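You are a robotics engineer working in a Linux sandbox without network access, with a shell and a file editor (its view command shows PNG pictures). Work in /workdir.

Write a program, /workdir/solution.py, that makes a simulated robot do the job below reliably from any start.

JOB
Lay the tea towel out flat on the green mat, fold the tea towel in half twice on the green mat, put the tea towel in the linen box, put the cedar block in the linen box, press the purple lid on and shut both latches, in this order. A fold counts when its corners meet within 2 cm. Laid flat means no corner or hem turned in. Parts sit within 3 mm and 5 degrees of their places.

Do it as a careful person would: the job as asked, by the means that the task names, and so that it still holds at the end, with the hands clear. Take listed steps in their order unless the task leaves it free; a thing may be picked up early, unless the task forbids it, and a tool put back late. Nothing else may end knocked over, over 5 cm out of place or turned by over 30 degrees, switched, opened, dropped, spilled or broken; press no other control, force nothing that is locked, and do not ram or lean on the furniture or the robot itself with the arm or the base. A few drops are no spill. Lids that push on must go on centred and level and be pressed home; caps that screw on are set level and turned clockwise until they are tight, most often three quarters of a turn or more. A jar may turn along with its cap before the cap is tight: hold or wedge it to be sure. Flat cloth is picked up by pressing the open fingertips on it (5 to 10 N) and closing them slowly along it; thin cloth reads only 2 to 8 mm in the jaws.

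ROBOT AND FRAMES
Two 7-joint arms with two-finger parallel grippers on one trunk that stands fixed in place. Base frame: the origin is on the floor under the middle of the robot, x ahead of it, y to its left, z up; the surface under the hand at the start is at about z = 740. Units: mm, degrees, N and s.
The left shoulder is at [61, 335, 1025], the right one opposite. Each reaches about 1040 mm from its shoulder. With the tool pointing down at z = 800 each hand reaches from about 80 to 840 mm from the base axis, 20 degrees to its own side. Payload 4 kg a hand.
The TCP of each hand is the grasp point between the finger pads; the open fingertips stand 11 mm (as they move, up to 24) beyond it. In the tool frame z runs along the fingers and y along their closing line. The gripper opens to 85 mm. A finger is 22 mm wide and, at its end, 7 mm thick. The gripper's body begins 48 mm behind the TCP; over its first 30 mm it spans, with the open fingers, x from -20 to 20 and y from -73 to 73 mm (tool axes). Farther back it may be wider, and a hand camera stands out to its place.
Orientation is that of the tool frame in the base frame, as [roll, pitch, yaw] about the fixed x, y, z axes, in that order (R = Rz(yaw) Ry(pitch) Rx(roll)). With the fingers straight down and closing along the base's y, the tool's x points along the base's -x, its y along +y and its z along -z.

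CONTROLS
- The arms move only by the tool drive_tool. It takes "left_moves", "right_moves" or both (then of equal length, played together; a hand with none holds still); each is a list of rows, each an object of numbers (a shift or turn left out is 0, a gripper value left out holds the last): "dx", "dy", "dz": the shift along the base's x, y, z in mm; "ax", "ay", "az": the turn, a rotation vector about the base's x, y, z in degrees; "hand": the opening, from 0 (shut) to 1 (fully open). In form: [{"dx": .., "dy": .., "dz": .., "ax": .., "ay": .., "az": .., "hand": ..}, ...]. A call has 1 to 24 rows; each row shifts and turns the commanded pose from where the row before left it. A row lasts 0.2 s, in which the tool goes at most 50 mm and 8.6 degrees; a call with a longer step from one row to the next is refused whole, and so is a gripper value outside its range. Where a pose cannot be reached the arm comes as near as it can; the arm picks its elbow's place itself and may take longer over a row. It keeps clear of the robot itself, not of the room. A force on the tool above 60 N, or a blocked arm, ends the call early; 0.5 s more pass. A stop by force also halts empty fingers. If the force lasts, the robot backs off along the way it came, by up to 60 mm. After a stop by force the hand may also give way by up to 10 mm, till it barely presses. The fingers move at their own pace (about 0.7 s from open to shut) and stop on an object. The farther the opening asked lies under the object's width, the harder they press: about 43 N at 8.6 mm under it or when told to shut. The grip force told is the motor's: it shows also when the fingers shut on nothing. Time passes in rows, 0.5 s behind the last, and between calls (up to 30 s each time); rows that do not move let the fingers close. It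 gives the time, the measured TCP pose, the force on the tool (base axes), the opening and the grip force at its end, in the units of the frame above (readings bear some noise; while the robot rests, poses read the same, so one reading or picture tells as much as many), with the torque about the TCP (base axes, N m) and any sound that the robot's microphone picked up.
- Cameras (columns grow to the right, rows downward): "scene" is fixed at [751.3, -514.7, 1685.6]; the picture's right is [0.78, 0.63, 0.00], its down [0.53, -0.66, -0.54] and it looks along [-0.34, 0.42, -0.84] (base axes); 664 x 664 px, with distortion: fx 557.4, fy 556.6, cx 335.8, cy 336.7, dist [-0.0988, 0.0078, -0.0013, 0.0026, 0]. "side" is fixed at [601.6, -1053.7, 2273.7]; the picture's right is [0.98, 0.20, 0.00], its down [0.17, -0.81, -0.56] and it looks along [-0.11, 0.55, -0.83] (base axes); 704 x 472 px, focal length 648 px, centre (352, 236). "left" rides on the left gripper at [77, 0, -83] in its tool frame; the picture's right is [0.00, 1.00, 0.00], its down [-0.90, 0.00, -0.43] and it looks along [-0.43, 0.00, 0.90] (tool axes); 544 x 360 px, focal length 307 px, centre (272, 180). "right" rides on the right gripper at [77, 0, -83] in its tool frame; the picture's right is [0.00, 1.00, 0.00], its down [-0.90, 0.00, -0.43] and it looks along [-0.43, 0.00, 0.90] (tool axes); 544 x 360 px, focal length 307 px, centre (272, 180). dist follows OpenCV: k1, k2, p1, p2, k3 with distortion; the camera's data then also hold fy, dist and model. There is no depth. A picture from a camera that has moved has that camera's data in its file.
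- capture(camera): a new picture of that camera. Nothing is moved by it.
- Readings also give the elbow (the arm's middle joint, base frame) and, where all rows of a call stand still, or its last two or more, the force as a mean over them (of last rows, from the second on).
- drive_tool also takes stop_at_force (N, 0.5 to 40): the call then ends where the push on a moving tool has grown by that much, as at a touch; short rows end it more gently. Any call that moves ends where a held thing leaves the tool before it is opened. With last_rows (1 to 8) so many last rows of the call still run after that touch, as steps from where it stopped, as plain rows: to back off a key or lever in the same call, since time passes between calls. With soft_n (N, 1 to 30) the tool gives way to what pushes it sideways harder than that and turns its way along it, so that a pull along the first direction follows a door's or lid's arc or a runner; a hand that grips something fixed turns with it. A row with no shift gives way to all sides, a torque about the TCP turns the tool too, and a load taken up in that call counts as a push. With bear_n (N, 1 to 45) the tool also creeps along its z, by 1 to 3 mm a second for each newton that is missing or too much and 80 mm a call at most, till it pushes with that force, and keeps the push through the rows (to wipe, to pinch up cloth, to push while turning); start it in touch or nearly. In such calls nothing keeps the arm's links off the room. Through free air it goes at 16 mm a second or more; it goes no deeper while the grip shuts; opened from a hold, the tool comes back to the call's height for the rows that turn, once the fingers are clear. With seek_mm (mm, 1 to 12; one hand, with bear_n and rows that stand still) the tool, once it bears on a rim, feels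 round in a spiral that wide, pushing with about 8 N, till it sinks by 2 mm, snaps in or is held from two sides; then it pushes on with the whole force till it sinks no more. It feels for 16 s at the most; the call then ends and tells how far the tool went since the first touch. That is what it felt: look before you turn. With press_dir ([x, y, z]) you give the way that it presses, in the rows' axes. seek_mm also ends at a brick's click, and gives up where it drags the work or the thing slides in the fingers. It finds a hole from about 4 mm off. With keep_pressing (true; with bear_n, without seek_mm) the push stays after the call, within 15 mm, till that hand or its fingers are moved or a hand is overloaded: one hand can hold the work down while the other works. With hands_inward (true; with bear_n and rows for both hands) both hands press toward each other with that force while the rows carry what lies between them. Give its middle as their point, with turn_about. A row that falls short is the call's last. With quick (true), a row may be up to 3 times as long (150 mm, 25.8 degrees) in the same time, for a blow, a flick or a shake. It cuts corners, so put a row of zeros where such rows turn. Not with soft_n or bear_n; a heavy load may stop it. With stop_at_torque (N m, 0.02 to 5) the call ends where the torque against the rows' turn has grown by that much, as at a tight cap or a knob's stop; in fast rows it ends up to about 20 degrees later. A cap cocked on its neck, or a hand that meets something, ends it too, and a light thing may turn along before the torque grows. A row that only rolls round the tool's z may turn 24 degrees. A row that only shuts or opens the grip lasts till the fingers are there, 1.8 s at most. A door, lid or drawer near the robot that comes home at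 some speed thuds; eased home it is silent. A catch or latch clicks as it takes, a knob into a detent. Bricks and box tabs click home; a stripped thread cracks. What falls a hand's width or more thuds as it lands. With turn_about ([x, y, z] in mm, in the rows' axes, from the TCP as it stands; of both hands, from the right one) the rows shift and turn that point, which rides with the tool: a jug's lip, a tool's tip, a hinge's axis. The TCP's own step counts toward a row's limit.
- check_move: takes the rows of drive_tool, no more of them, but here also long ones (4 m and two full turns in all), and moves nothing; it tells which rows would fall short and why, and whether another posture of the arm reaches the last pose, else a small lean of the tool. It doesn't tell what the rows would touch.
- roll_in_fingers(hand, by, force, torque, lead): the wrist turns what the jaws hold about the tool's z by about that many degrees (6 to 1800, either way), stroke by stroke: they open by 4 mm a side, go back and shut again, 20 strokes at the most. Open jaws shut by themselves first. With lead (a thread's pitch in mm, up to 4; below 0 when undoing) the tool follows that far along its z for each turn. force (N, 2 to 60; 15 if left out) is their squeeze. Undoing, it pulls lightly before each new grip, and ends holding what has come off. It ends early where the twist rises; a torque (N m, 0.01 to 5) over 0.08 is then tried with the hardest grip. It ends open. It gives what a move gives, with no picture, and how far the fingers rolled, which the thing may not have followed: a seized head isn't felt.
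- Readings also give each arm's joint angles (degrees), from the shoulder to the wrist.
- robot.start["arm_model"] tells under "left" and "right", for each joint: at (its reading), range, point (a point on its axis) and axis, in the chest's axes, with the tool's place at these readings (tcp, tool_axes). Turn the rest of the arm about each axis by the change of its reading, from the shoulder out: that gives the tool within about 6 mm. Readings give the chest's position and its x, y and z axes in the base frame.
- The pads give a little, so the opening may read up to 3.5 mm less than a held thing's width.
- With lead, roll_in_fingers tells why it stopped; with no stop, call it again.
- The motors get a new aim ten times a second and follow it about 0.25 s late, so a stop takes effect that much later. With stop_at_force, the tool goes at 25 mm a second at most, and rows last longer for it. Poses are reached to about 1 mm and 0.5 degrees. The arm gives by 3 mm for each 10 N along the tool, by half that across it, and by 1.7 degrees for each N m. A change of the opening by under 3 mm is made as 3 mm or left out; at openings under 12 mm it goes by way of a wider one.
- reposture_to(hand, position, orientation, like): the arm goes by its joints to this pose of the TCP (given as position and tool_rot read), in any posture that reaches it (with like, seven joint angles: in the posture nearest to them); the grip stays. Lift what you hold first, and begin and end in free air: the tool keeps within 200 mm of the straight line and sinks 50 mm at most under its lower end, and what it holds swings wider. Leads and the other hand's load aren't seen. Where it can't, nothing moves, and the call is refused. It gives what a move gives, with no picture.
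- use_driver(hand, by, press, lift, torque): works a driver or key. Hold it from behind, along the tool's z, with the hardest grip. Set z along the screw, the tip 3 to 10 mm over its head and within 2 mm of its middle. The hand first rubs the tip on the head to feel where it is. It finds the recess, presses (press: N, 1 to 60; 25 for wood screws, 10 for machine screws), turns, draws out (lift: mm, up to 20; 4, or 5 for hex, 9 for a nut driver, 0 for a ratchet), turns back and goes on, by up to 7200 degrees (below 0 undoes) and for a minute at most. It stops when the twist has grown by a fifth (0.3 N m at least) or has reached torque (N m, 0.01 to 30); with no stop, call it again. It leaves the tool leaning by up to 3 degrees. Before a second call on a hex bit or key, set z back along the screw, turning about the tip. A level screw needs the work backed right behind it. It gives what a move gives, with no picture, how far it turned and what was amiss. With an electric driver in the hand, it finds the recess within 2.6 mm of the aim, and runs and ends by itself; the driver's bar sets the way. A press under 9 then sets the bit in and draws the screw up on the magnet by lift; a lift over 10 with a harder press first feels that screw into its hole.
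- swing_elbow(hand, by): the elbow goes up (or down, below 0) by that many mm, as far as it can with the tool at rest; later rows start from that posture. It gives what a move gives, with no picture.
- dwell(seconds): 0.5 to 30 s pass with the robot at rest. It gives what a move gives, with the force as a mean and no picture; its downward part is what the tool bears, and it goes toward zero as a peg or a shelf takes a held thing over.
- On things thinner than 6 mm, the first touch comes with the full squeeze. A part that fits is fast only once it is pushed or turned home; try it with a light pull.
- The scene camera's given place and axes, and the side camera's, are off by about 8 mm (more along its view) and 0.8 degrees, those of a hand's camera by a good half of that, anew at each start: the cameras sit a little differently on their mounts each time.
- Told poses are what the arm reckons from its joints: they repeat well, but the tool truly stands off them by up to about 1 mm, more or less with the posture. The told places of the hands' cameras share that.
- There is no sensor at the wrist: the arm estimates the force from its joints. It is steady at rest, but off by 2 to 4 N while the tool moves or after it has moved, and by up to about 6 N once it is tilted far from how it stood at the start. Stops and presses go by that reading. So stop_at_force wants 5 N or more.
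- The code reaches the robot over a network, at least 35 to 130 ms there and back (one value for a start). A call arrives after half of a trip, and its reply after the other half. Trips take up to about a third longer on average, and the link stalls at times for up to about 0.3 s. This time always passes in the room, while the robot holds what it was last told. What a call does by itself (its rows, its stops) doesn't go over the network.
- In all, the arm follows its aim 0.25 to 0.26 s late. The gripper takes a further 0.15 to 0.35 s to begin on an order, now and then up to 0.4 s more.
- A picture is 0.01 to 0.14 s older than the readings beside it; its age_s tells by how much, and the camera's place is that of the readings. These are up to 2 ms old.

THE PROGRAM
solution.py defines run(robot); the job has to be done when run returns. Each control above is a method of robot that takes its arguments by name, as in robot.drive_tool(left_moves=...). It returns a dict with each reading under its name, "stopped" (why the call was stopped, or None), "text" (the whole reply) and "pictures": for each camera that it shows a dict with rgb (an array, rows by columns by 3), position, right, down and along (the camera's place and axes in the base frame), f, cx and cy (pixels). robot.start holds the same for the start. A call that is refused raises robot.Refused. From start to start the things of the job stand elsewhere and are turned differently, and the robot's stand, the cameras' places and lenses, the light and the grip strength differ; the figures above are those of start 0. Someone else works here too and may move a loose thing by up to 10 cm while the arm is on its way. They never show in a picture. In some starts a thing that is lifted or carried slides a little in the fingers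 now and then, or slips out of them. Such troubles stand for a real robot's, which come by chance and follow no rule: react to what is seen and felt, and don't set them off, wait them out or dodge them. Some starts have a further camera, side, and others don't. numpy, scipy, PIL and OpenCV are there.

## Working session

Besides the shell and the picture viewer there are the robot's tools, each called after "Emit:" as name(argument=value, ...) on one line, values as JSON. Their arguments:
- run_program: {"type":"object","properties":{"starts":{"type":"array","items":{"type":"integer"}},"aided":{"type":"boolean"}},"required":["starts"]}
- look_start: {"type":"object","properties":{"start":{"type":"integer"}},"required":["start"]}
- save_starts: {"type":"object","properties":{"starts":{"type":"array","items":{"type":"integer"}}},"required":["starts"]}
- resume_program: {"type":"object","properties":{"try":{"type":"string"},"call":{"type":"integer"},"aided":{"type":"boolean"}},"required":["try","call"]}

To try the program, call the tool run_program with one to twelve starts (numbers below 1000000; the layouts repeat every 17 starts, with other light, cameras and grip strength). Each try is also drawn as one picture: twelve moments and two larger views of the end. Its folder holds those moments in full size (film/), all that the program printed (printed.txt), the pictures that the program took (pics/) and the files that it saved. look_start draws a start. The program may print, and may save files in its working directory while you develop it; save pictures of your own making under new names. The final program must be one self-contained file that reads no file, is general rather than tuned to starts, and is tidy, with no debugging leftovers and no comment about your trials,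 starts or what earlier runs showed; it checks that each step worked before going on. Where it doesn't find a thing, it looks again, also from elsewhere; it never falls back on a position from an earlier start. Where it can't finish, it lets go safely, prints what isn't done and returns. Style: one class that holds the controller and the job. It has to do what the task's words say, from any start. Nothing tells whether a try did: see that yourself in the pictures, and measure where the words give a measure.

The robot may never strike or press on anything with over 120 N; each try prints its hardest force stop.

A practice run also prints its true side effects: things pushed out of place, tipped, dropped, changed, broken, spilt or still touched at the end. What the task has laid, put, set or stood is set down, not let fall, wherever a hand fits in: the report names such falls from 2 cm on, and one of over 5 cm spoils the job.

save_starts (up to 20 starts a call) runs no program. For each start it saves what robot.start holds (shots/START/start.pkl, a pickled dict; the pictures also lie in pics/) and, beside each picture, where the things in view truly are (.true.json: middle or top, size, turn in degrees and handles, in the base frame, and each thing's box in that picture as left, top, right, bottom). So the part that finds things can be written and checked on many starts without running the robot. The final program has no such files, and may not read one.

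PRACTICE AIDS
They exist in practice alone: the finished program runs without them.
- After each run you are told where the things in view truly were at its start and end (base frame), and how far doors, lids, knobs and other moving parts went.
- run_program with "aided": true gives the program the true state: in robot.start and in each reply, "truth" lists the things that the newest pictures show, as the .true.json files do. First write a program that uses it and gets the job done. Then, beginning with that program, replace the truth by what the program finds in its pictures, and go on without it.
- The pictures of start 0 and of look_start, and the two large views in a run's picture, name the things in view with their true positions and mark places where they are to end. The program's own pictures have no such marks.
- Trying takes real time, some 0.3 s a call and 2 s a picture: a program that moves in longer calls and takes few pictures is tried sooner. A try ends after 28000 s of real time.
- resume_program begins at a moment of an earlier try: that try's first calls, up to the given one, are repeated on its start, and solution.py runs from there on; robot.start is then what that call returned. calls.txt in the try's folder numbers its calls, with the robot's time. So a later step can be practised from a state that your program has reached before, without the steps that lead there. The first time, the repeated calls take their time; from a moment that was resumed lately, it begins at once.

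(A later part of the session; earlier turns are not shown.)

Emit:
run_program(starts=[34,35,36,37,38,39,40,41,42,43,44,45], aided=true)

```text
start 34: the program ran to its end; ended at 419 s after 191 calls; force stops 0; side effects: none; picture: runs/043_start34/film.png
truly, at the start (base frame, mm): tea towel middle [700.0, -63.0, 762.0], its own corners [[757.0, 39.0, 742.0], [650.0, -60.0, 741.0], [682.0, -189.0, 742.0], [801.0, -45.0, 741.0]], 24% lying open; green mat top [390.0, -20.0, 743.0], turned -90.0 degrees; linen box top [425.0, -368.0, 744.0], turned -180.0 degrees; cedar block middle [664.0, 218.0, 749.0], turned -156.0 degrees; linen box lid middle [390.0, 338.0, 749.0], turned -180.0 degrees; linen box middle [425.0, -368.0, 775.0], turned -180.0 degrees; linen box left latch middle [589.0, -368.0, 784.0], turned to 118.0 degrees (shut 0.0, open 120.0); tennis ball middle [656.0, -239.0, 778.0], turned 125.0 degrees; linen box right latch middle [262.0, -368.0, 784.0], turned to 118.0 degrees (shut 0.0, open 120.0); ball dish middle [656.0, -239.0, 755.0], turned -55.0 degrees
truly, at the end (base frame, mm): tea towel middle [400.0, 13.0, 773.0], its own corners [[399.0, -4.0, 751.0], [389.0, 25.0, 744.0], [375.0, 61.0, 744.0], [463.0, 11.0, 758.0]], 21% lying open; green mat top [390.0, -20.0, 743.0], turned -90.0 degrees; linen box top [425.0, -368.0, 744.0], turned -180.0 degrees; cedar block middle [664.0, 218.0, 749.0], turned -156.0 degrees; linen box lid middle [390.0, 338.0, 749.0], turned -180.0 degrees; linen box middle [425.0, -368.0, 775.0], turned -180.0 degrees; linen box right latch middle [262.0, -368.0, 784.0], turned to 118.0 degrees (shut 0.0, open 120.0); linen box left latch middle [589.0, -368.0, 784.0], turned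 to 118.0 degrees (shut 0.0, open 120.0); die middle [452.0, 727.0, 751.0], turned -85.0 degrees; dice shaker middle [515.0, 727.0, 760.0], turned -87.0 degrees; counter tub middle [452.0, 783.0, 757.0], turned -92.0 degrees; tennis ball middle [656.0, -239.0, 778.0], turned 125.0 degrees; counter tub middle [452.0, 839.0, 757.0], turned -93.0 degrees; card pack middle [512.0, 815.0, 761.0], turned -94.0 degrees; ball dish middle [656.0, -239.0, 755.0], turned -55.0 degrees; yellow t-shirt middle [725.0, -634.0, 776.0], its own corners (two of the hem, then the upper outer ends) [[656.0, -636.0, 745.0], [713.0, -634.0, 745.0], [753.0, -731.0, 745.0], [665.0, -556.0, 750.0]], the middle of its top edge [832.0, -649.0, 746.0], 21% lying open
truly, parts that move: linen box left latch turns from 0 (shut) to 120 (open) degrees: 118 at the start, 118 to 118 on the way, 118 at the end; linen box right latch turns from 0 (shut) to 120 (open) degrees: 118 at the start, 118 to 118 on the way, 118 at the end

start 35: the program ran to its end; ended at 555 s after 280 calls; force stops 0; side effects: none; picture: runs/043_start35/film.png
truly, at the start (base frame, mm): tea towel middle [680.0, -32.0, 763.0], its own corners [[689.0, 81.0, 742.0], [627.0, -49.0, 741.0], [682.0, -138.0, 741.0], [767.0, 14.0, 742.0]], 20% lying open; green mat top [440.0, 30.0, 743.0], turned -90.0 degrees; linen box top [475.0, -318.0, 744.0], turned -180.0 degrees; cedar block middle [641.0, 254.0, 749.0], turned -107.0 degrees; linen box lid middle [440.0, 388.0, 749.0], turned -180.0 degrees; linen box middle [475.0, -318.0, 775.0], turned -180.0 degrees; linen box right latch middle [312.0, -318.0, 784.0], turned to 118.0 degrees (shut 0.0, open 120.0); linen box left latch middle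 [639.0, -318.0, 784.0], turned to 118.0 degrees (shut 0.0, open 120.0); tennis ball middle [700.0, -206.0, 778.0], turned 95.0 degrees; ball dish middle [700.0, -206.0, 755.0], turned -85.0 degrees
truly, at the end (base frame, mm): tea towel middle [473.0, -328.0, 751.0], its own corners [[388.0, -261.0, 746.0], [381.0, -265.0, 749.0], [382.0, -258.0, 768.0], [381.0, -267.0, 754.0]], 24% lying open; green mat top [440.0, 30.0, 743.0], turned -90.0 degrees; linen box top [472.0, -353.0, 744.0], turned 174.0 degrees; cedar block middle [467.0, -356.0, 756.0], turned 118.0 degrees; linen box lid middle [472.0, -353.0, 807.0], turned 174.0 degrees; pawn middle [445.0, 777.0, 760.0], turned -83.0 degrees; linen box right latch middle [327.0, -337.0, 806.0], turned to -0.0 degrees (shut 0.0, open 120.0); die middle [502.0, 777.0, 751.0], turned -85.0 degrees; pawn middle [445.0, 833.0, 760.0], turned -97.0 degrees; linen box middle [472.0, -353.0, 775.0], turned 174.0 degrees; dice shaker middle [565.0, 777.0, 760.0], turned -87.0 degrees; counter tub middle [502.0, 833.0, 757.0], turned -92.0 degrees; linen box left latch middle [616.0, -369.0, 806.0], turned to -0.0 degrees (shut 0.0, open 120.0); counter tub middle [502.0, 889.0, 757.0], turned -93.0 degrees; card pack middle [562.0, 865.0, 761.0], turned -94.0 degrees
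truly, parts that move: linen box right latch turns from 0 (shut) to 120 (open) degrees: 118 at the start, -0 to 119.7 on the way, -0 at the end; linen box left latch turns from 0 (shut) to 120 (open) degrees: 118 at the start, -0 to 118.8 on the way, -0 at the end

start 36: the program ran to its end; ended at 494 s after 215 calls; force stops 0; side effects: none; picture: runs/043_start36/film.png
truly, at the start (base frame, mm): tea towel middle [727.0, -22.0, 760.0], its own corners [[772.0, 93.0, 742.0], [671.0, -14.0, 742.0], [683.0, -144.0, 741.0], [844.0, 28.0, 741.0]], 24% lying open; green mat top [440.0, 30.0, 743.0], turned -90.0 degrees; linen box top [475.0, -318.0, 744.0], turned -180.0 degrees; cedar block middle [697.0, 237.0, 749.0], turned -26.0 degrees; linen box lid middle [440.0, 388.0, 749.0], turned -180.0 degrees; linen box middle [475.0, -318.0, 775.0], turned -180.0 degrees; linen box right latch middle [312.0, -318.0, 784.0], turned to 118.0 degrees (shut 0.0, open 120.0); linen box left latch middle [639.0, -318.0, 784.0], turned to 118.0 degrees (shut 0.0, open 120.0); tennis ball middle [699.0, -259.0, 778.0], turned 104.0 degrees; ball dish middle [699.0, -259.0, 755.0], turned -76.0 degrees
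truly, at the end (base frame, mm): tea towel middle [439.0, 6.0, 748.0], its own corners [[314.0, 101.0, 746.0], [315.0, 100.0, 744.0], [563.0, 105.0, 745.0], [559.0, 106.0, 746.0]], 45% lying open; green mat top [440.0, 30.0, 743.0], turned -90.0 degrees; linen box top [475.0, -318.0, 744.0], turned -180.0 degrees; cedar block middle [697.0, 237.0, 749.0], turned -26.0 degrees; linen box lid middle [440.0, 388.0, 749.0], turned -180.0 degrees; linen box right latch middle [312.0, -318.0, 784.0], turned to 118.0 degrees (shut 0.0, open 120.0); linen box middle [475.0, -318.0, 775.0], turned -180.0 degrees
truly, parts that move: linen box right latch turns from 0 (shut) to 120 (open) degrees: 118 at the start, 118 to 118 on the way, 118 at the end; linen box left latch turns from 0 (shut) to 120 (open) degrees: 118 at the start, 118 to 118 on the way, 118 at the end

start 37: the program ran to its end; ended at 494 s after 228 calls; force stops 0; side effects: none; picture: runs/043_start37/film.png
truly, at the start (base frame, mm): tea towel middle [712.0, -70.0, 765.0], its own corners [[715.0, 52.0, 742.0], [656.0, -86.0, 742.0], [730.0, -184.0, 741.0], [749.0, 6.0, 741.0]], 21% lying open; green mat top [390.0, -20.0, 743.0], turned -90.0 degrees; linen box top [425.0, -368.0, 744.0], turned -180.0 degrees; cedar block middle [678.0, 266.0, 749.0], turned -152.0 degrees; linen box lid middle [390.0, 338.0, 749.0], turned -180.0 degrees; linen box middle [425.0, -368.0, 775.0], turned -180.0 degrees; linen box left latch middle [589.0, -368.0, 784.0], turned to 118.0 degrees (shut 0.0, open 120.0); linen box right latch middle [262.0, -368.0, 784.0], turned to 118.0 degrees (shut 0.0, open 120.0); tennis ball middle [688.0, -258.0, 778.0], turned 61.0 degrees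; ball dish middle [688.0, -258.0, 755.0], turned -119.0 degrees
truly, at the end (base frame, mm): tea towel middle [423.0, -363.0, 751.0], its own corners [[312.0, -341.0, 744.0], [311.0, -344.0, 747.0], [327.0, -286.0, 752.0], [349.0, -286.0, 752.0]], 27% lying open; green mat top [390.0, -20.0, 743.0], turned -90.0 degrees; linen box top [426.0, -369.0, 744.0], turned 179.0 degrees; cedar block middle [678.0, 266.0, 749.0], turned -152.0 degrees; linen box lid middle [390.0, 338.0, 749.0], turned -180.0 degrees; linen box middle [426.0, -369.0, 775.0], turned 179.0 degrees; linen box left latch middle [590.0, -371.0, 784.0], turned to 118.2 degrees (shut 0.0, open 120.0); linen box right latch middle [263.0, -368.0, 784.0], turned to 118.2 degrees (shut 0.0, open 120.0); pawn middle [395.0, 727.0, 760.0], turned -83.0 degrees; die middle [452.0, 727.0, 751.0], turned -85.0 degrees; pawn middle [395.0, 783.0, 760.0], turned -97.0 degrees; dice shaker middle [515.0, 727.0, 760.0], turned -87.0 degrees; counter tub middle [452.0, 783.0, 757.0], turned -92.0 degrees; counter tub middle [452.0, 839.0, 757.0], turned -93.0 degrees; card pack middle [512.0, 815.0, 761.0], turned -94.0 degrees; tennis ball middle [688.0, -258.0, 778.0], turned 61.0 degrees
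truly, parts that move: linen box left latch turns from 0 (shut) to 120 (open) degrees: 118 at the start, 118 to 118.2 on the way, 118.2 at the end; linen box right latch turns from 0 (shut) to 120 (open) degrees: 118 at the start, 118 to 118.2 on the way, 118.2 at the end

start 38: the program ran to its end; ended at 490 s after 219 calls; force stops 0; side effects: none; picture: runs/043_start38/film.png
truly, at the start (base frame, mm): tea towel middle [728.0, 49.0, 762.0], its own corners [[764.0, 155.0, 741.0], [674.0, 38.0, 742.0], [698.0, -61.0, 741.0], [778.0, 97.0, 742.0]], 18% lying open; green mat top [390.0, 30.0, 743.0], turned -90.0 degrees; linen box top [425.0, -318.0, 744.0], turned -180.0 degrees; cedar block middle [720.0, 334.0, 749.0], turned -77.0 degrees; linen box lid middle [390.0, 388.0, 749.0], turned -180.0 degrees; linen box left latch middle [589.0, -318.0, 784.0], turned to 118.0 degrees (shut 0.0, open 120.0); linen box middle [425.0, -318.0, 775.0], turned -180.0 degrees; tennis ball middle [703.0, -185.0, 778.0], turned 106.0 degrees; ball dish middle [703.0, -185.0, 755.0], turned -74.0 degrees; linen box right latch middle [262.0, -318.0, 784.0], turned to 118.0 degrees (shut 0.0, open 120.0)
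truly, at the end (base frame, mm): tea towel middle [387.0, 18.0, 747.0], its own corners [[272.0, 118.0, 745.0], [269.0, 117.0, 744.0], [507.0, 121.0, 744.0], [490.0, 117.0, 746.0]], 48% lying open; green mat top [390.0, 30.0, 743.0], turned -90.0 degrees; linen box top [425.0, -318.0, 744.0], turned -180.0 degrees; cedar block middle [720.0, 334.0, 749.0], turned -77.0 degrees; linen box lid middle [390.0, 388.0, 749.0], turned -180.0 degrees; linen box middle [425.0, -318.0, 775.0], turned -180.0 degrees; linen box right latch middle [262.0, -318.0, 784.0], turned to 118.0 degrees (shut 0.0, open 120.0); linen box left latch middle [589.0, -318.0, 784.0], turned to 118.0 degrees (shut 0.0, open 120.0); yellow t-shirt middle [725.0, -584.0, 776.0], its own corners (two of the hem, then the upper outer ends) [[656.0, -586.0, 745.0], [713.0, -584.0, 745.0], [753.0, -681.0, 745.0], [664.0, -506.0, 750.0]], the middle of its top edge [832.0, -599.0, 746.0], 21% lying open; wash basket middle [730.0, -595.0, 777.0], turned -90.0 degrees
truly, parts that move: linen box left latch turns from 0 (shut) to 120 (open) degrees: 118 at the start, 118 to 118 on the way, 118 at the end; linen box right latch turns from 0 (shut) to 120 (open) degrees: 118 at the start, 118 to 118 on the way, 118 at the end

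start 39: the program ran to its end; ended at 481 s after 210 calls; force stops 0; side effects: none; picture: runs/043_start39/film.png
truly, at the start (base frame, mm): tea towel middle [771.0, -15.0, 762.0], its own corners [[732.0, 114.0, 742.0], [717.0, -35.0, 741.0], [834.0, -85.0, 741.0], [838.0, 52.0, 741.0]], 23% lying open; green mat top [490.0, 30.0, 743.0], turned -90.0 degrees; linen box top [525.0, -318.0, 744.0], turned 180.0 degrees; cedar block middle [746.0, 441.0, 749.0], turned -73.0 degrees; linen box lid middle [490.0, 388.0, 749.0], turned 180.0 degrees; linen box middle [525.0, -318.0, 775.0], turned 180.0 degrees; pawn middle [495.0, 777.0, 760.0], turned -83.0 degrees; linen box right latch middle [362.0, -318.0, 784.0], turned to 118.0 degrees (shut 0.0, open 120.0); pawn middle [495.0, 833.0, 760.0], turned -97.0 degrees; linen box left latch middle [688.0, -318.0, 784.0], turned to 118.0 degrees (shut 0.0, open 120.0); die middle [552.0, 777.0, 751.0], turned -85.0 degrees; counter tub middle [552.0, 833.0, 757.0], turned -92.0 degrees; tennis ball middle [750.0, -274.0, 778.0], turned 108.0 degrees; dice shaker middle [615.0, 777.0, 760.0], turned -87.0 degrees; ball dish middle [750.0, -274.0, 755.0], turned -72.0 degrees; counter tub middle [552.0, 889.0, 757.0], turned -93.0 degrees
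truly, at the end (base frame, mm): tea towel middle [490.0, 28.0, 744.0], its own corners [[357.0, 228.0, 745.0], [348.0, -168.0, 744.0], [625.0, -172.0, 747.0], [616.0, 207.0, 754.0]], 100% lying open; green mat top [490.0, 30.0, 743.0], turned -90.0 degrees; linen box top [525.0, -318.0, 744.0], turned 180.0 degrees; cedar block middle [746.0, 441.0, 749.0], turned -73.0 degrees; linen box lid middle [490.0, 388.0, 749.0], turned 180.0 degrees; linen box right latch middle [362.0, -318.0, 784.0], turned to 118.0 degrees (shut 0.0, open 120.0); linen box middle [525.0, -318.0, 775.0], turned 180.0 degrees
truly, parts that move: linen box right latch turns from 0 (shut) to 120 (open) degrees: 118 at the start, 118 to 118 on the way, 118 at the end; linen box left latch turns from 0 (shut) to 120 (open) degrees: 118 at the start, 118 to 118 on the way, 118 at the end

start 40: the program ran to its end; ended at 532 s after 233 calls; force stops 0; side effects: none; picture: runs/043_start40/film.png
truly, at the start (base frame, mm): tea towel middle [680.0, -46.0, 761.0], its own corners [[730.0, 59.0, 742.0], [624.0, -48.0, 741.0], [655.0, -152.0, 741.0], [780.0, -15.0, 741.0]], 22% lying open; green mat top [390.0, -20.0, 743.0], turned -90.0 degrees; linen box top [425.0, -368.0, 744.0], turned -180.0 degrees; cedar block middle [782.0, 122.0, 749.0], turned 177.0 degrees; linen box lid middle [390.0, 338.0, 749.0], turned -180.0 degrees; linen box middle [425.0, -368.0, 775.0], turned -180.0 degrees; linen box right latch middle [262.0, -368.0, 784.0], turned to 118.0 degrees (shut 0.0, open 120.0); linen box left latch middle [589.0, -368.0, 784.0], turned to 118.0 degrees (shut 0.0, open 120.0); pawn middle [395.0, 727.0, 760.0], turned -83.0 degrees; tennis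 ball middle [650.0, -253.0, 778.0], turned 85.0 degrees; die middle [452.0, 727.0, 751.0], turned -85.0 degrees; ball dish middle [650.0, -253.0, 755.0], turned -95.0 degrees; pawn middle [395.0, 783.0, 760.0], turned -97.0 degrees; dice shaker middle [515.0, 727.0, 760.0], turned -87.0 degrees; counter tub middle [452.0, 783.0, 757.0], turned -92.0 degrees
truly, at the end (base frame, mm): tea towel middle [446.0, -31.0, 750.0], its own corners [[366.0, 42.0, 744.0], [379.0, 67.0, 744.0], [385.0, 68.0, 744.0], [437.0, 44.0, 749.0]], 26% lying open; green mat top [390.0, -20.0, 743.0], turned -90.0 degrees; linen box top [425.0, -368.0, 744.0], turned -180.0 degrees; cedar block middle [782.0, 122.0, 749.0], turned 177.0 degrees; linen box lid middle [390.0, 338.0, 749.0], turned -180.0 degrees; linen box middle [425.0, -368.0, 775.0], turned -180.0 degrees; linen box left latch middle [589.0, -368.0, 784.0], turned to 118.0 degrees (shut 0.0, open 120.0); linen box right latch middle [262.0, -368.0, 784.0], turned to 118.0 degrees (shut 0.0, open 120.0); pawn middle [395.0, 727.0, 760.0], turned -83.0 degrees; die middle [452.0, 727.0, 751.0], turned -85.0 degrees; pawn middle [395.0, 783.0, 760.0], turned -97.0 degrees; dice shaker middle [515.0, 727.0, 760.0], turned -87.0 degrees; counter tub middle [452.0, 783.0, 757.0], turned -92.0 degrees; tennis ball middle [650.0, -253.0, 778.0], turned 85.0 degrees; ball dish middle [650.0, -253.0, 755.0], turned -95.0 degrees; counter tub middle [452.0, 839.0, 757.0], turned -93.0 degrees
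truly, parts that move: linen box right latch turns from 0 (shut) to 120 (open) degrees: 118 at the start, 118 to 118 on the way, 118 at the end; linen box left latch turns from 0 (shut) to 120 (open) degrees: 118 at the start, 118 to 118 on the way, 118 at the end

start 41: the program ran to its end; ended at 511 s after 209 calls; force stops 0; side effects: none; picture: runs/043_start41/film.png
truly, at the start (base frame, mm): tea towel middle [682.0, -51.0, 761.0], its own corners [[666.0, 73.0, 742.0], [637.0, -73.0, 741.0], [721.0, -180.0, 741.0], [779.0, 17.0, 741.0]], 25% lying open; green mat top [390.0, -20.0, 743.0], turned -90.0 degrees; linen box top [425.0, -368.0, 744.0], turned -180.0 degrees; cedar block middle [571.0, 340.0, 749.0], turned -98.0 degrees; linen box lid middle [390.0, 338.0, 749.0], turned -180.0 degrees; linen box left latch middle [589.0, -368.0, 784.0], turned to 118.0 degrees (shut 0.0, open 120.0); linen box middle [425.0, -368.0, 775.0], turned -180.0 degrees; tennis ball middle [667.0, -262.0, 778.0], turned 104.0 degrees; ball dish middle [667.0, -262.0, 755.0], turned -76.0 degrees; linen box right latch middle [262.0, -368.0, 784.0], turned to 118.0 degrees (shut 0.0, open 120.0)
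truly, at the end (base frame, mm): tea towel middle [455.0, -36.0, 753.0], its own corners [[276.0, 66.0, 746.0], [489.0, -184.0, 745.0], [473.0, -188.0, 744.0], [521.0, 186.0, 744.0]], 55% lying open; green mat top [390.0, -20.0, 743.0], turned -90.0 degrees; linen box top [425.0, -368.0, 744.0], turned -180.0 degrees; cedar block middle [571.0, 340.0, 749.0], turned -98.0 degrees; linen box lid middle [390.0, 338.0, 749.0], turned -180.0 degrees; linen box middle [425.0, -368.0, 775.0], turned -180.0 degrees; linen box right latch middle [262.0, -368.0, 784.0], turned to 118.0 degrees (shut 0.0, open 120.0); linen box left latch middle [589.0, -368.0, 784.0], turned to 118.0 degrees (shut 0.0, open 120.0); yellow t-shirt middle [725.0, -634.0, 776.0], its own corners (two of the hem, then the upper outer ends) [[656.0, -636.0, 745.0], [713.0, -634.0, 745.0], [753.0, -731.0, 745.0], [665.0, -556.0, 750.0]], the middle of its top edge [832.0, -649.0, 746.0], 21% lying open
truly, parts that move: linen box left latch turns from 0 (shut) to 120 (open) degrees: 118 at the start, 118 to 118 on the way, 118 at the end; linen box right latch turns from 0 (shut) to 120 (open) degrees: 118 at the start, 118 to 118 on the way, 118 at the end

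start 42: the program ran to its end; ended at 388 s after 177 calls; force stops 0; side effects: none; picture: runs/043_start42/film.png
truly, at the start (base frame, mm): tea towel middle [728.0, -6.0, 761.0], its own corners [[729.0, 116.0, 741.0], [679.0, -24.0, 741.0], [741.0, -135.0, 741.0], [809.0, 41.0, 741.0]], 24% lying open; green mat top [440.0, -20.0, 743.0], turned -90.0 degrees; linen box top [475.0, -368.0, 744.0], turned -180.0 degrees; cedar block middle [841.0, 236.0, 749.0], turned 114.0 degrees; linen box lid middle [440.0, 338.0, 749.0], turned -180.0 degrees; pawn middle [445.0, 727.0, 760.0], turned -83.0 degrees; die middle [502.0, 727.0, 751.0], turned -85.0 degrees; pawn middle [445.0, 783.0, 760.0], turned -97.0 degrees; counter tub middle [502.0, 783.0, 757.0], turned -92.0 degrees; dice shaker middle [565.0, 727.0, 760.0], turned -87.0 degrees; counter tub middle [502.0, 839.0, 757.0], turned -93.0 degrees; card pack middle [562.0, 815.0, 761.0], turned -94.0 degrees; linen box middle [475.0, -368.0, 775.0], turned -180.0 degrees; linen box right latch middle [312.0, -368.0, 784.0], turned to 118.0 degrees (shut 0.0, open 120.0); die middle [502.0, 895.0, 751.0], turned -84.0 degrees; sand timer middle [562.0, 895.0, 761.0], turned -86.0 degrees
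truly, at the end (base frame, mm): tea towel middle [513.0, -36.0, 750.0], its own corners [[454.0, 51.0, 750.0], [435.0, 56.0, 749.0], [440.0, 54.0, 746.0], [454.0, 53.0, 744.0]], 26% lying open; green mat top [440.0, -20.0, 743.0], turned -90.0 degrees; linen box top [475.0, -368.0, 744.0], turned -180.0 degrees; cedar block middle [841.0, 236.0, 749.0], turned 114.0 degrees; linen box lid middle [440.0, 338.0, 749.0], turned -180.0 degrees; linen box middle [475.0, -368.0, 775.0], turned -180.0 degrees; linen box right latch middle [312.0, -368.0, 784.0], turned to 118.0 degrees (shut 0.0, open 120.0); linen box left latch middle [639.0, -368.0, 784.0], turned to 118.0 degrees (shut 0.0, open 120.0); counter tub middle [502.0, 783.0, 757.0], turned -92.0 degrees; dice shaker middle [565.0, 727.0, 760.0], turned -87.0 degrees; tennis ball middle [744.0, -257.0, 778.0], turned 91.0 degrees; counter tub middle [502.0, 839.0, 757.0], turned -93.0 degrees; card pack middle [562.0, 815.0, 761.0], turned -94.0 degrees; yellow t-shirt middle [775.0, -634.0, 776.0], its own corners (two of the hem, then the upper outer ends) [[706.0, -636.0, 745.0], [763.0, -634.0, 745.0], [803.0, -731.0, 745.0], [715.0, -555.0, 750.0]], the middle of its top edge [882.0, -649.0, 746.0], 21% lying open; ball dish middle [744.0, -257.0, 755.0], turned -89.0 degrees; wash basket middle [780.0, -645.0, 777.0], turned -90.0 degrees
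truly, parts that move: linen box right latch turns from 0 (shut) to 120 (open) degrees: 118 at the start, 118 to 118 on the way, 118 at the end; linen box left latch turns from 0 (shut) to 120 (open) degrees: 118 at the start, 118 to 118 on the way, 118 at the end

start 43: the program ran to its end; ended at 494 s after 224 calls; force stops 0; side effects: none; picture: runs/043_start43/film.png
truly, at the start (base frame, mm): tea towel middle [688.0, -49.0, 761.0], its own corners [[744.0, 52.0, 742.0], [634.0, -41.0, 741.0], [675.0, -171.0, 741.0], [787.0, -7.0, 741.0]], 25% lying open; green mat top [390.0, -20.0, 743.0], turned -90.0 degrees; linen box top [425.0, -368.0, 744.0], turned -180.0 degrees; cedar block middle [697.0, 321.0, 749.0], turned -44.0 degrees; linen box lid middle [390.0, 338.0, 749.0], turned -180.0 degrees; linen box left latch middle [589.0, -368.0, 784.0], turned to 118.0 degrees (shut 0.0, open 120.0); linen box middle [425.0, -368.0, 775.0], turned -180.0 degrees; tennis ball middle [664.0, -299.0, 778.0], turned 114.0 degrees; ball dish middle [664.0, -299.0, 755.0], turned -66.0 degrees; linen box right latch middle [262.0, -368.0, 784.0], turned to 118.0 degrees (shut 0.0, open 120.0)
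truly, at the end (base frame, mm): tea towel middle [404.0, -19.0, 745.0], its own corners [[275.0, 183.0, 744.0], [268.0, -214.0, 745.0], [533.0, -215.0, 744.0], [539.0, 175.0, 744.0]], 95% lying open; green mat top [390.0, -20.0, 743.0], turned -90.0 degrees; linen box top [425.0, -368.0, 744.0], turned -180.0 degrees; cedar block middle [697.0, 321.0, 749.0], turned -44.0 degrees; linen box lid middle [390.0, 338.0, 749.0], turned -180.0 degrees; linen box middle [425.0, -368.0, 775.0], turned -180.0 degrees; linen box right latch middle [262.0, -368.0, 784.0], turned to 118.0 degrees (shut 0.0, open 120.0); linen box left latch middle [589.0, -368.0, 784.0], turned to 118.0 degrees (shut 0.0, open 120.0); yellow t-shirt middle [725.0, -634.0, 776.0], its own corners (two of the hem, then the upper outer ends) [[656.0, -636.0, 745.0], [713.0, -634.0, 745.0], [753.0, -731.0, 745.0], [665.0, -556.0, 750.0]], the middle of its top edge [832.0, -649.0, 746.0], 21% lying open
truly, parts that move: linen box left latch turns from 0 (shut) to 120 (open) degrees: 118 at the start, 118 to 118 on the way, 118 at the end; linen box right latch turns from 0 (shut) to 120 (open) degrees: 118 at the start, 118 to 118 on the way, 118 at the end

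start 44: the program ran to its end; ended at 504 s after 229 calls; force stops 0; side effects: none; picture: runs/043_start44/film.png
truly, at the start (base frame, mm): tea towel middle [670.0, -5.0, 764.0], its own corners [[673.0, 113.0, 741.0], [617.0, -30.0, 741.0], [665.0, -137.0, 741.0], [753.0, 62.0, 741.0]], 24% lying open; green mat top [390.0, -20.0, 743.0], turned -90.0 degrees; linen box top [425.0, -368.0, 744.0], turned 180.0 degrees; cedar block middle [642.0, 278.0, 749.0], turned 56.0 degrees; linen box lid middle [390.0, 338.0, 749.0], turned 180.0 degrees; linen box middle [425.0, -368.0, 775.0], turned 180.0 degrees; linen box left latch middle [588.0, -368.0, 784.0], turned to 118.0 degrees (shut 0.0, open 120.0); linen box right latch middle [262.0, -368.0, 784.0], turned to 118.0 degrees (shut 0.0, open 120.0); tennis ball middle [672.0, -289.0, 778.0], turned 64.0 degrees; ball dish middle [672.0, -289.0, 755.0], turned -116.0 degrees
truly, at the end (base frame, mm): tea towel middle [425.0, 14.0, 758.0], its own corners [[324.0, 22.0, 747.0], [313.0, 37.0, 744.0], [309.0, -3.0, 744.0], [348.0, -24.0, 745.0]], 22% lying open; green mat top [390.0, -20.0, 743.0], turned -90.0 degrees; linen box top [425.0, -368.0, 744.0], turned 180.0 degrees; cedar block middle [642.0, 278.0, 749.0], turned 56.0 degrees; linen box lid middle [390.0, 338.0, 749.0], turned 180.0 degrees; linen box middle [425.0, -368.0, 775.0], turned 180.0 degrees; linen box left latch middle [588.0, -368.0, 784.0], turned to 118.0 degrees (shut 0.0, open 120.0); linen box right latch middle [262.0, -368.0, 784.0], turned to 118.0 degrees (shut 0.0, open 120.0); pawn middle [395.0, 727.0, 760.0], turned -83.0 degrees; die middle [452.0, 727.0, 751.0], turned -85.0 degrees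; pawn middle [395.0, 783.0, 760.0], turned -97.0 degrees; dice shaker middle [515.0, 727.0, 760.0], turned -87.0 degrees; counter tub middle [452.0, 783.0, 757.0], turned -92.0 degrees; tennis ball middle [672.0, -289.0, 778.0], turned 64.0 degrees; ball dish middle [672.0, -289.0, 755.0], turned -116.0 degrees; counter tub middle [452.0, 839.0, 757.0], turned -93.0 degrees
truly, parts that move: linen box left latch turns from 0 (shut) to 120 (open) degrees: 118 at the start, 118 to 118 on the way, 118 at the end; linen box right latch turns from 0 (shut) to 120 (open) degrees: 118 at the start, 118 to 118 on the way, 118 at the end

start 45: the program ran to its end; ended at 266 s after 120 calls; force stops 0; side effects: none; picture: runs/043_start45/film.png
truly, at the start (base frame, mm): tea towel middle [798.0, 42.0, 761.0], its own corners [[824.0, 157.0, 742.0], [753.0, 31.0, 741.0], [829.0, -72.0, 741.0], [903.0, 104.0, 741.0]], 22% lying open; green mat top [490.0, 30.0, 743.0], turned -90.0 degrees; linen box top [525.0, -318.0, 744.0], turned -180.0 degrees; cedar block middle [710.0, 304.0, 749.0], turned -112.0 degrees; linen box lid middle [490.0, 388.0, 749.0], turned -180.0 degrees; linen box middle [525.0, -318.0, 775.0], turned -180.0 degrees; linen box right latch middle [362.0, -318.0, 784.0], turned to 118.0 degrees (shut 0.0, open 120.0); linen box left latch middle [689.0, -318.0, 784.0], turned to 118.0 degrees (shut 0.0, open 120.0); tennis ball middle [760.0, -161.0, 778.0], turned 82.0 degrees; ball dish middle [760.0, -161.0, 755.0], turned -98.0 degrees
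truly, at the end (base frame, mm): tea towel middle [490.0, 36.0, 745.0], its own corners [[360.0, 235.0, 750.0], [354.0, -159.0, 747.0], [585.0, -166.0, 744.0], [636.0, 228.0, 744.0]], 97% lying open; green mat top [490.0, 30.0, 743.0], turned -90.0 degrees; linen box top [525.0, -318.0, 744.0], turned -180.0 degrees; cedar block middle [710.0, 304.0, 749.0], turned -112.0 degrees; linen box lid middle [490.0, 388.0, 749.0], turned -180.0 degrees; linen box right latch middle [362.0, -318.0, 784.0], turned to 118.0 degrees (shut 0.0, open 120.0); linen box middle [525.0, -318.0, 775.0], turned -180.0 degrees
truly, parts that move: linen box right latch turns from 0 (shut) to 120 (open) degrees: 118 at the start, 118 to 118 on the way, 118 at the end; linen box left latch turns from 0 (shut) to 120 (open) degrees: 118 at the start, 118 to 118 on the way, 118 at the end
```

```bash
cd /workdir; for s in 34 35 36 37 38 39 40 41 42 43 44 45; do echo "== $s"; grep -hE "STEP|RES|Error|Unfinished" runs/043_start$s/log.txt | cut -c1-150; done; python3 dev/t_mat.py 043 14 140
```

```text
== 34
[282s 802r] STEP FLAT
[318s 913r] STEP F1 True
[321s 918r] RES1 [8.5, 25.9, 255.4, 270.1, 276.0] [390.5, -34.6] 0.6 [283.7, 202.1] 55700.0
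[377s 1088r] STEP F2 True
[389s 1100r] RES2 [17.7, 32.6, 47.5, 19.9, 52.4] [447.2, -30.8] -90.0 [211.0, 156.0] 30338.0
[404s 1146r] STEP IN False 0
[418s 1189r] RES3 [31.5, 102.2, 66.1, 38.6, 102.2]
== 35
[247s 765r] STEP FLAT
[288s 899r] STEP F1 True
[291s 904r] RES1 [5.4, 9.3, 273.0, 277.0, 282.0] [440.8, 12.2] 0.8 [285.1, 204.2] 57236.0
[333s 1060r] STEP F2 True
[344s 1072r] RES2 [15.0, 10.2, 33.2, 26.2, 33.2] [498.7, 13.4] 88.7 [214.2, 158.6] 30743.0
[368s 1158r] STEP IN True 1
[373s 1165r] RES3 [9.4, 7.5, 16.1, 21.1, 21.8]
[410s 1232r] RES4 [8.6, 16.2, 12.2, 19.9, 22.9]
== 36
[400s 1162r] STEP FLAT
[449s 1277r] STEP F1 True
[452s 1280r] RES1 [2.2, 5.9, 275.0, 277.0, 278.0] [440.0, 14.1] 0.2 [282.4, 201.8] 56137.0
[479s 1319r] STEP F2 False
[494s 1335r] RES2 [2.4, 4.2, 245.1, 248.1, 249.0] [438.5, 9.7] 0.0 [280.0, 194.0] 48492.0
== 37
[356s 1112r] STEP FLAT
[391s 1201r] STEP F1 True
[393s 1204r] RES1 [4.7, 4.7, 275.0, 275.0, 277.1] [391.6, -38.7] 0.0 [288.0, 204.0] 57585.0
[437s 1369r] STEP F2 True
[448s 1382r] RES2 [6.2, 20.2, 16.8, 16.8, 21.0] [441.0, -35.8] -87.4 [211.6, 150.8] 29714.0
[487s 1483r] STEP IN True 1
[494s 1491r] RES3 [4.4, 22.0, 66.8, 60.4, 69.5]
== 38
[377s 1100r] STEP FLAT
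[420s 1210r] STEP F1 True
[422s 1213r] RES1 [6.5, 7.5, 274.0, 276.0, 281.0] [390.0, 12.0] -0.5 [284.6, 200.8] 56425.0
[474s 1350r] STEP F2 False
[489s 1370r] RES2 [3.3, 17.6, 218.0, 238.0, 238.0] [388.3, 14.4] 0.7 [278.1, 205.7] 51977.0
== 39
    raise Unfinished('the tea towel is not laid flat')
<run_path>.Unfinished: the tea towel is not laid flat
== 40
[389s 1201r] STEP FLAT
[433s 1304r] STEP F1 True
[436s 1308r] RES1 [6.8, 23.7, 260.5, 273.0, 279.0] [391.7, -35.0] -0.5 [284.6, 202.8] 56529.0
[487s 1452r] STEP F2 True
[499s 1463r] RES2 [28.3, 57.0, 71.2, 5.4, 71.2] [445.1, -28.5] -90.0 [204.0, 158.0] 29505.0
[522s 1488r] STEP IN False 0
[531s 1496r] RES3 [28.2, 57.5, 71.2, 6.1, 71.2]
== 41
    raise Unfinished('the tea towel is not laid flat')
<run_path>.Unfinished: the tea towel is not laid flat
== 42
[237s 732r] STEP FLAT
[278s 869r] STEP F1 True
[281s 874r] RES1 [6.3, 12.9, 273.0, 278.1, 284.1] [446.4, -37.0] -0.5 [286.3, 202.0] 56702.0
[346s 1067r] STEP F2 True
[357s 1081r] RES2 [15.2, 15.6, 17.3, 15.8, 29.4] [506.7, -34.4] -90.0 [211.0, 159.0] 30635.0
[378s 1113r] STEP IN False 0
[388s 1126r] RES3 [19.7, 14.2, 6.3, 6.2, 19.9]
== 43
    raise Unfinished('the tea towel is not laid flat')
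<run_path>.Unfinished: the tea towel is not laid flat
== 44
[352s 1085r] STEP FLAT
[396s 1211r] STEP F1 True
[398s 1215r] RES1 [25.9, 25.3, 277.6, 275.1, 298.0] [385.9, -38.5] 0.5 [296.3, 201.4] 56645.0
[466s 1404r] STEP F2 True
[477s 1416r] RES2 [17.8, 26.1, 15.9, 44.7, 44.7] [453.8, -27.8] -86.7 [223.0, 160.1] 30291.0
[490s 1441r] STEP IN False 1
[504s 1469r] RES3 [18.8, 44.3, 51.9, 40.2, 70.3]
== 45
[248s 852r] STEP FLAT
[257s 869r] STEP F1 False
[266s 881r] RES1 [394.1, 397.3, 276.2, 231.1, 478.9] [491.1, 34.0] 88.2 [398.7, 281.7] 105578.0
```

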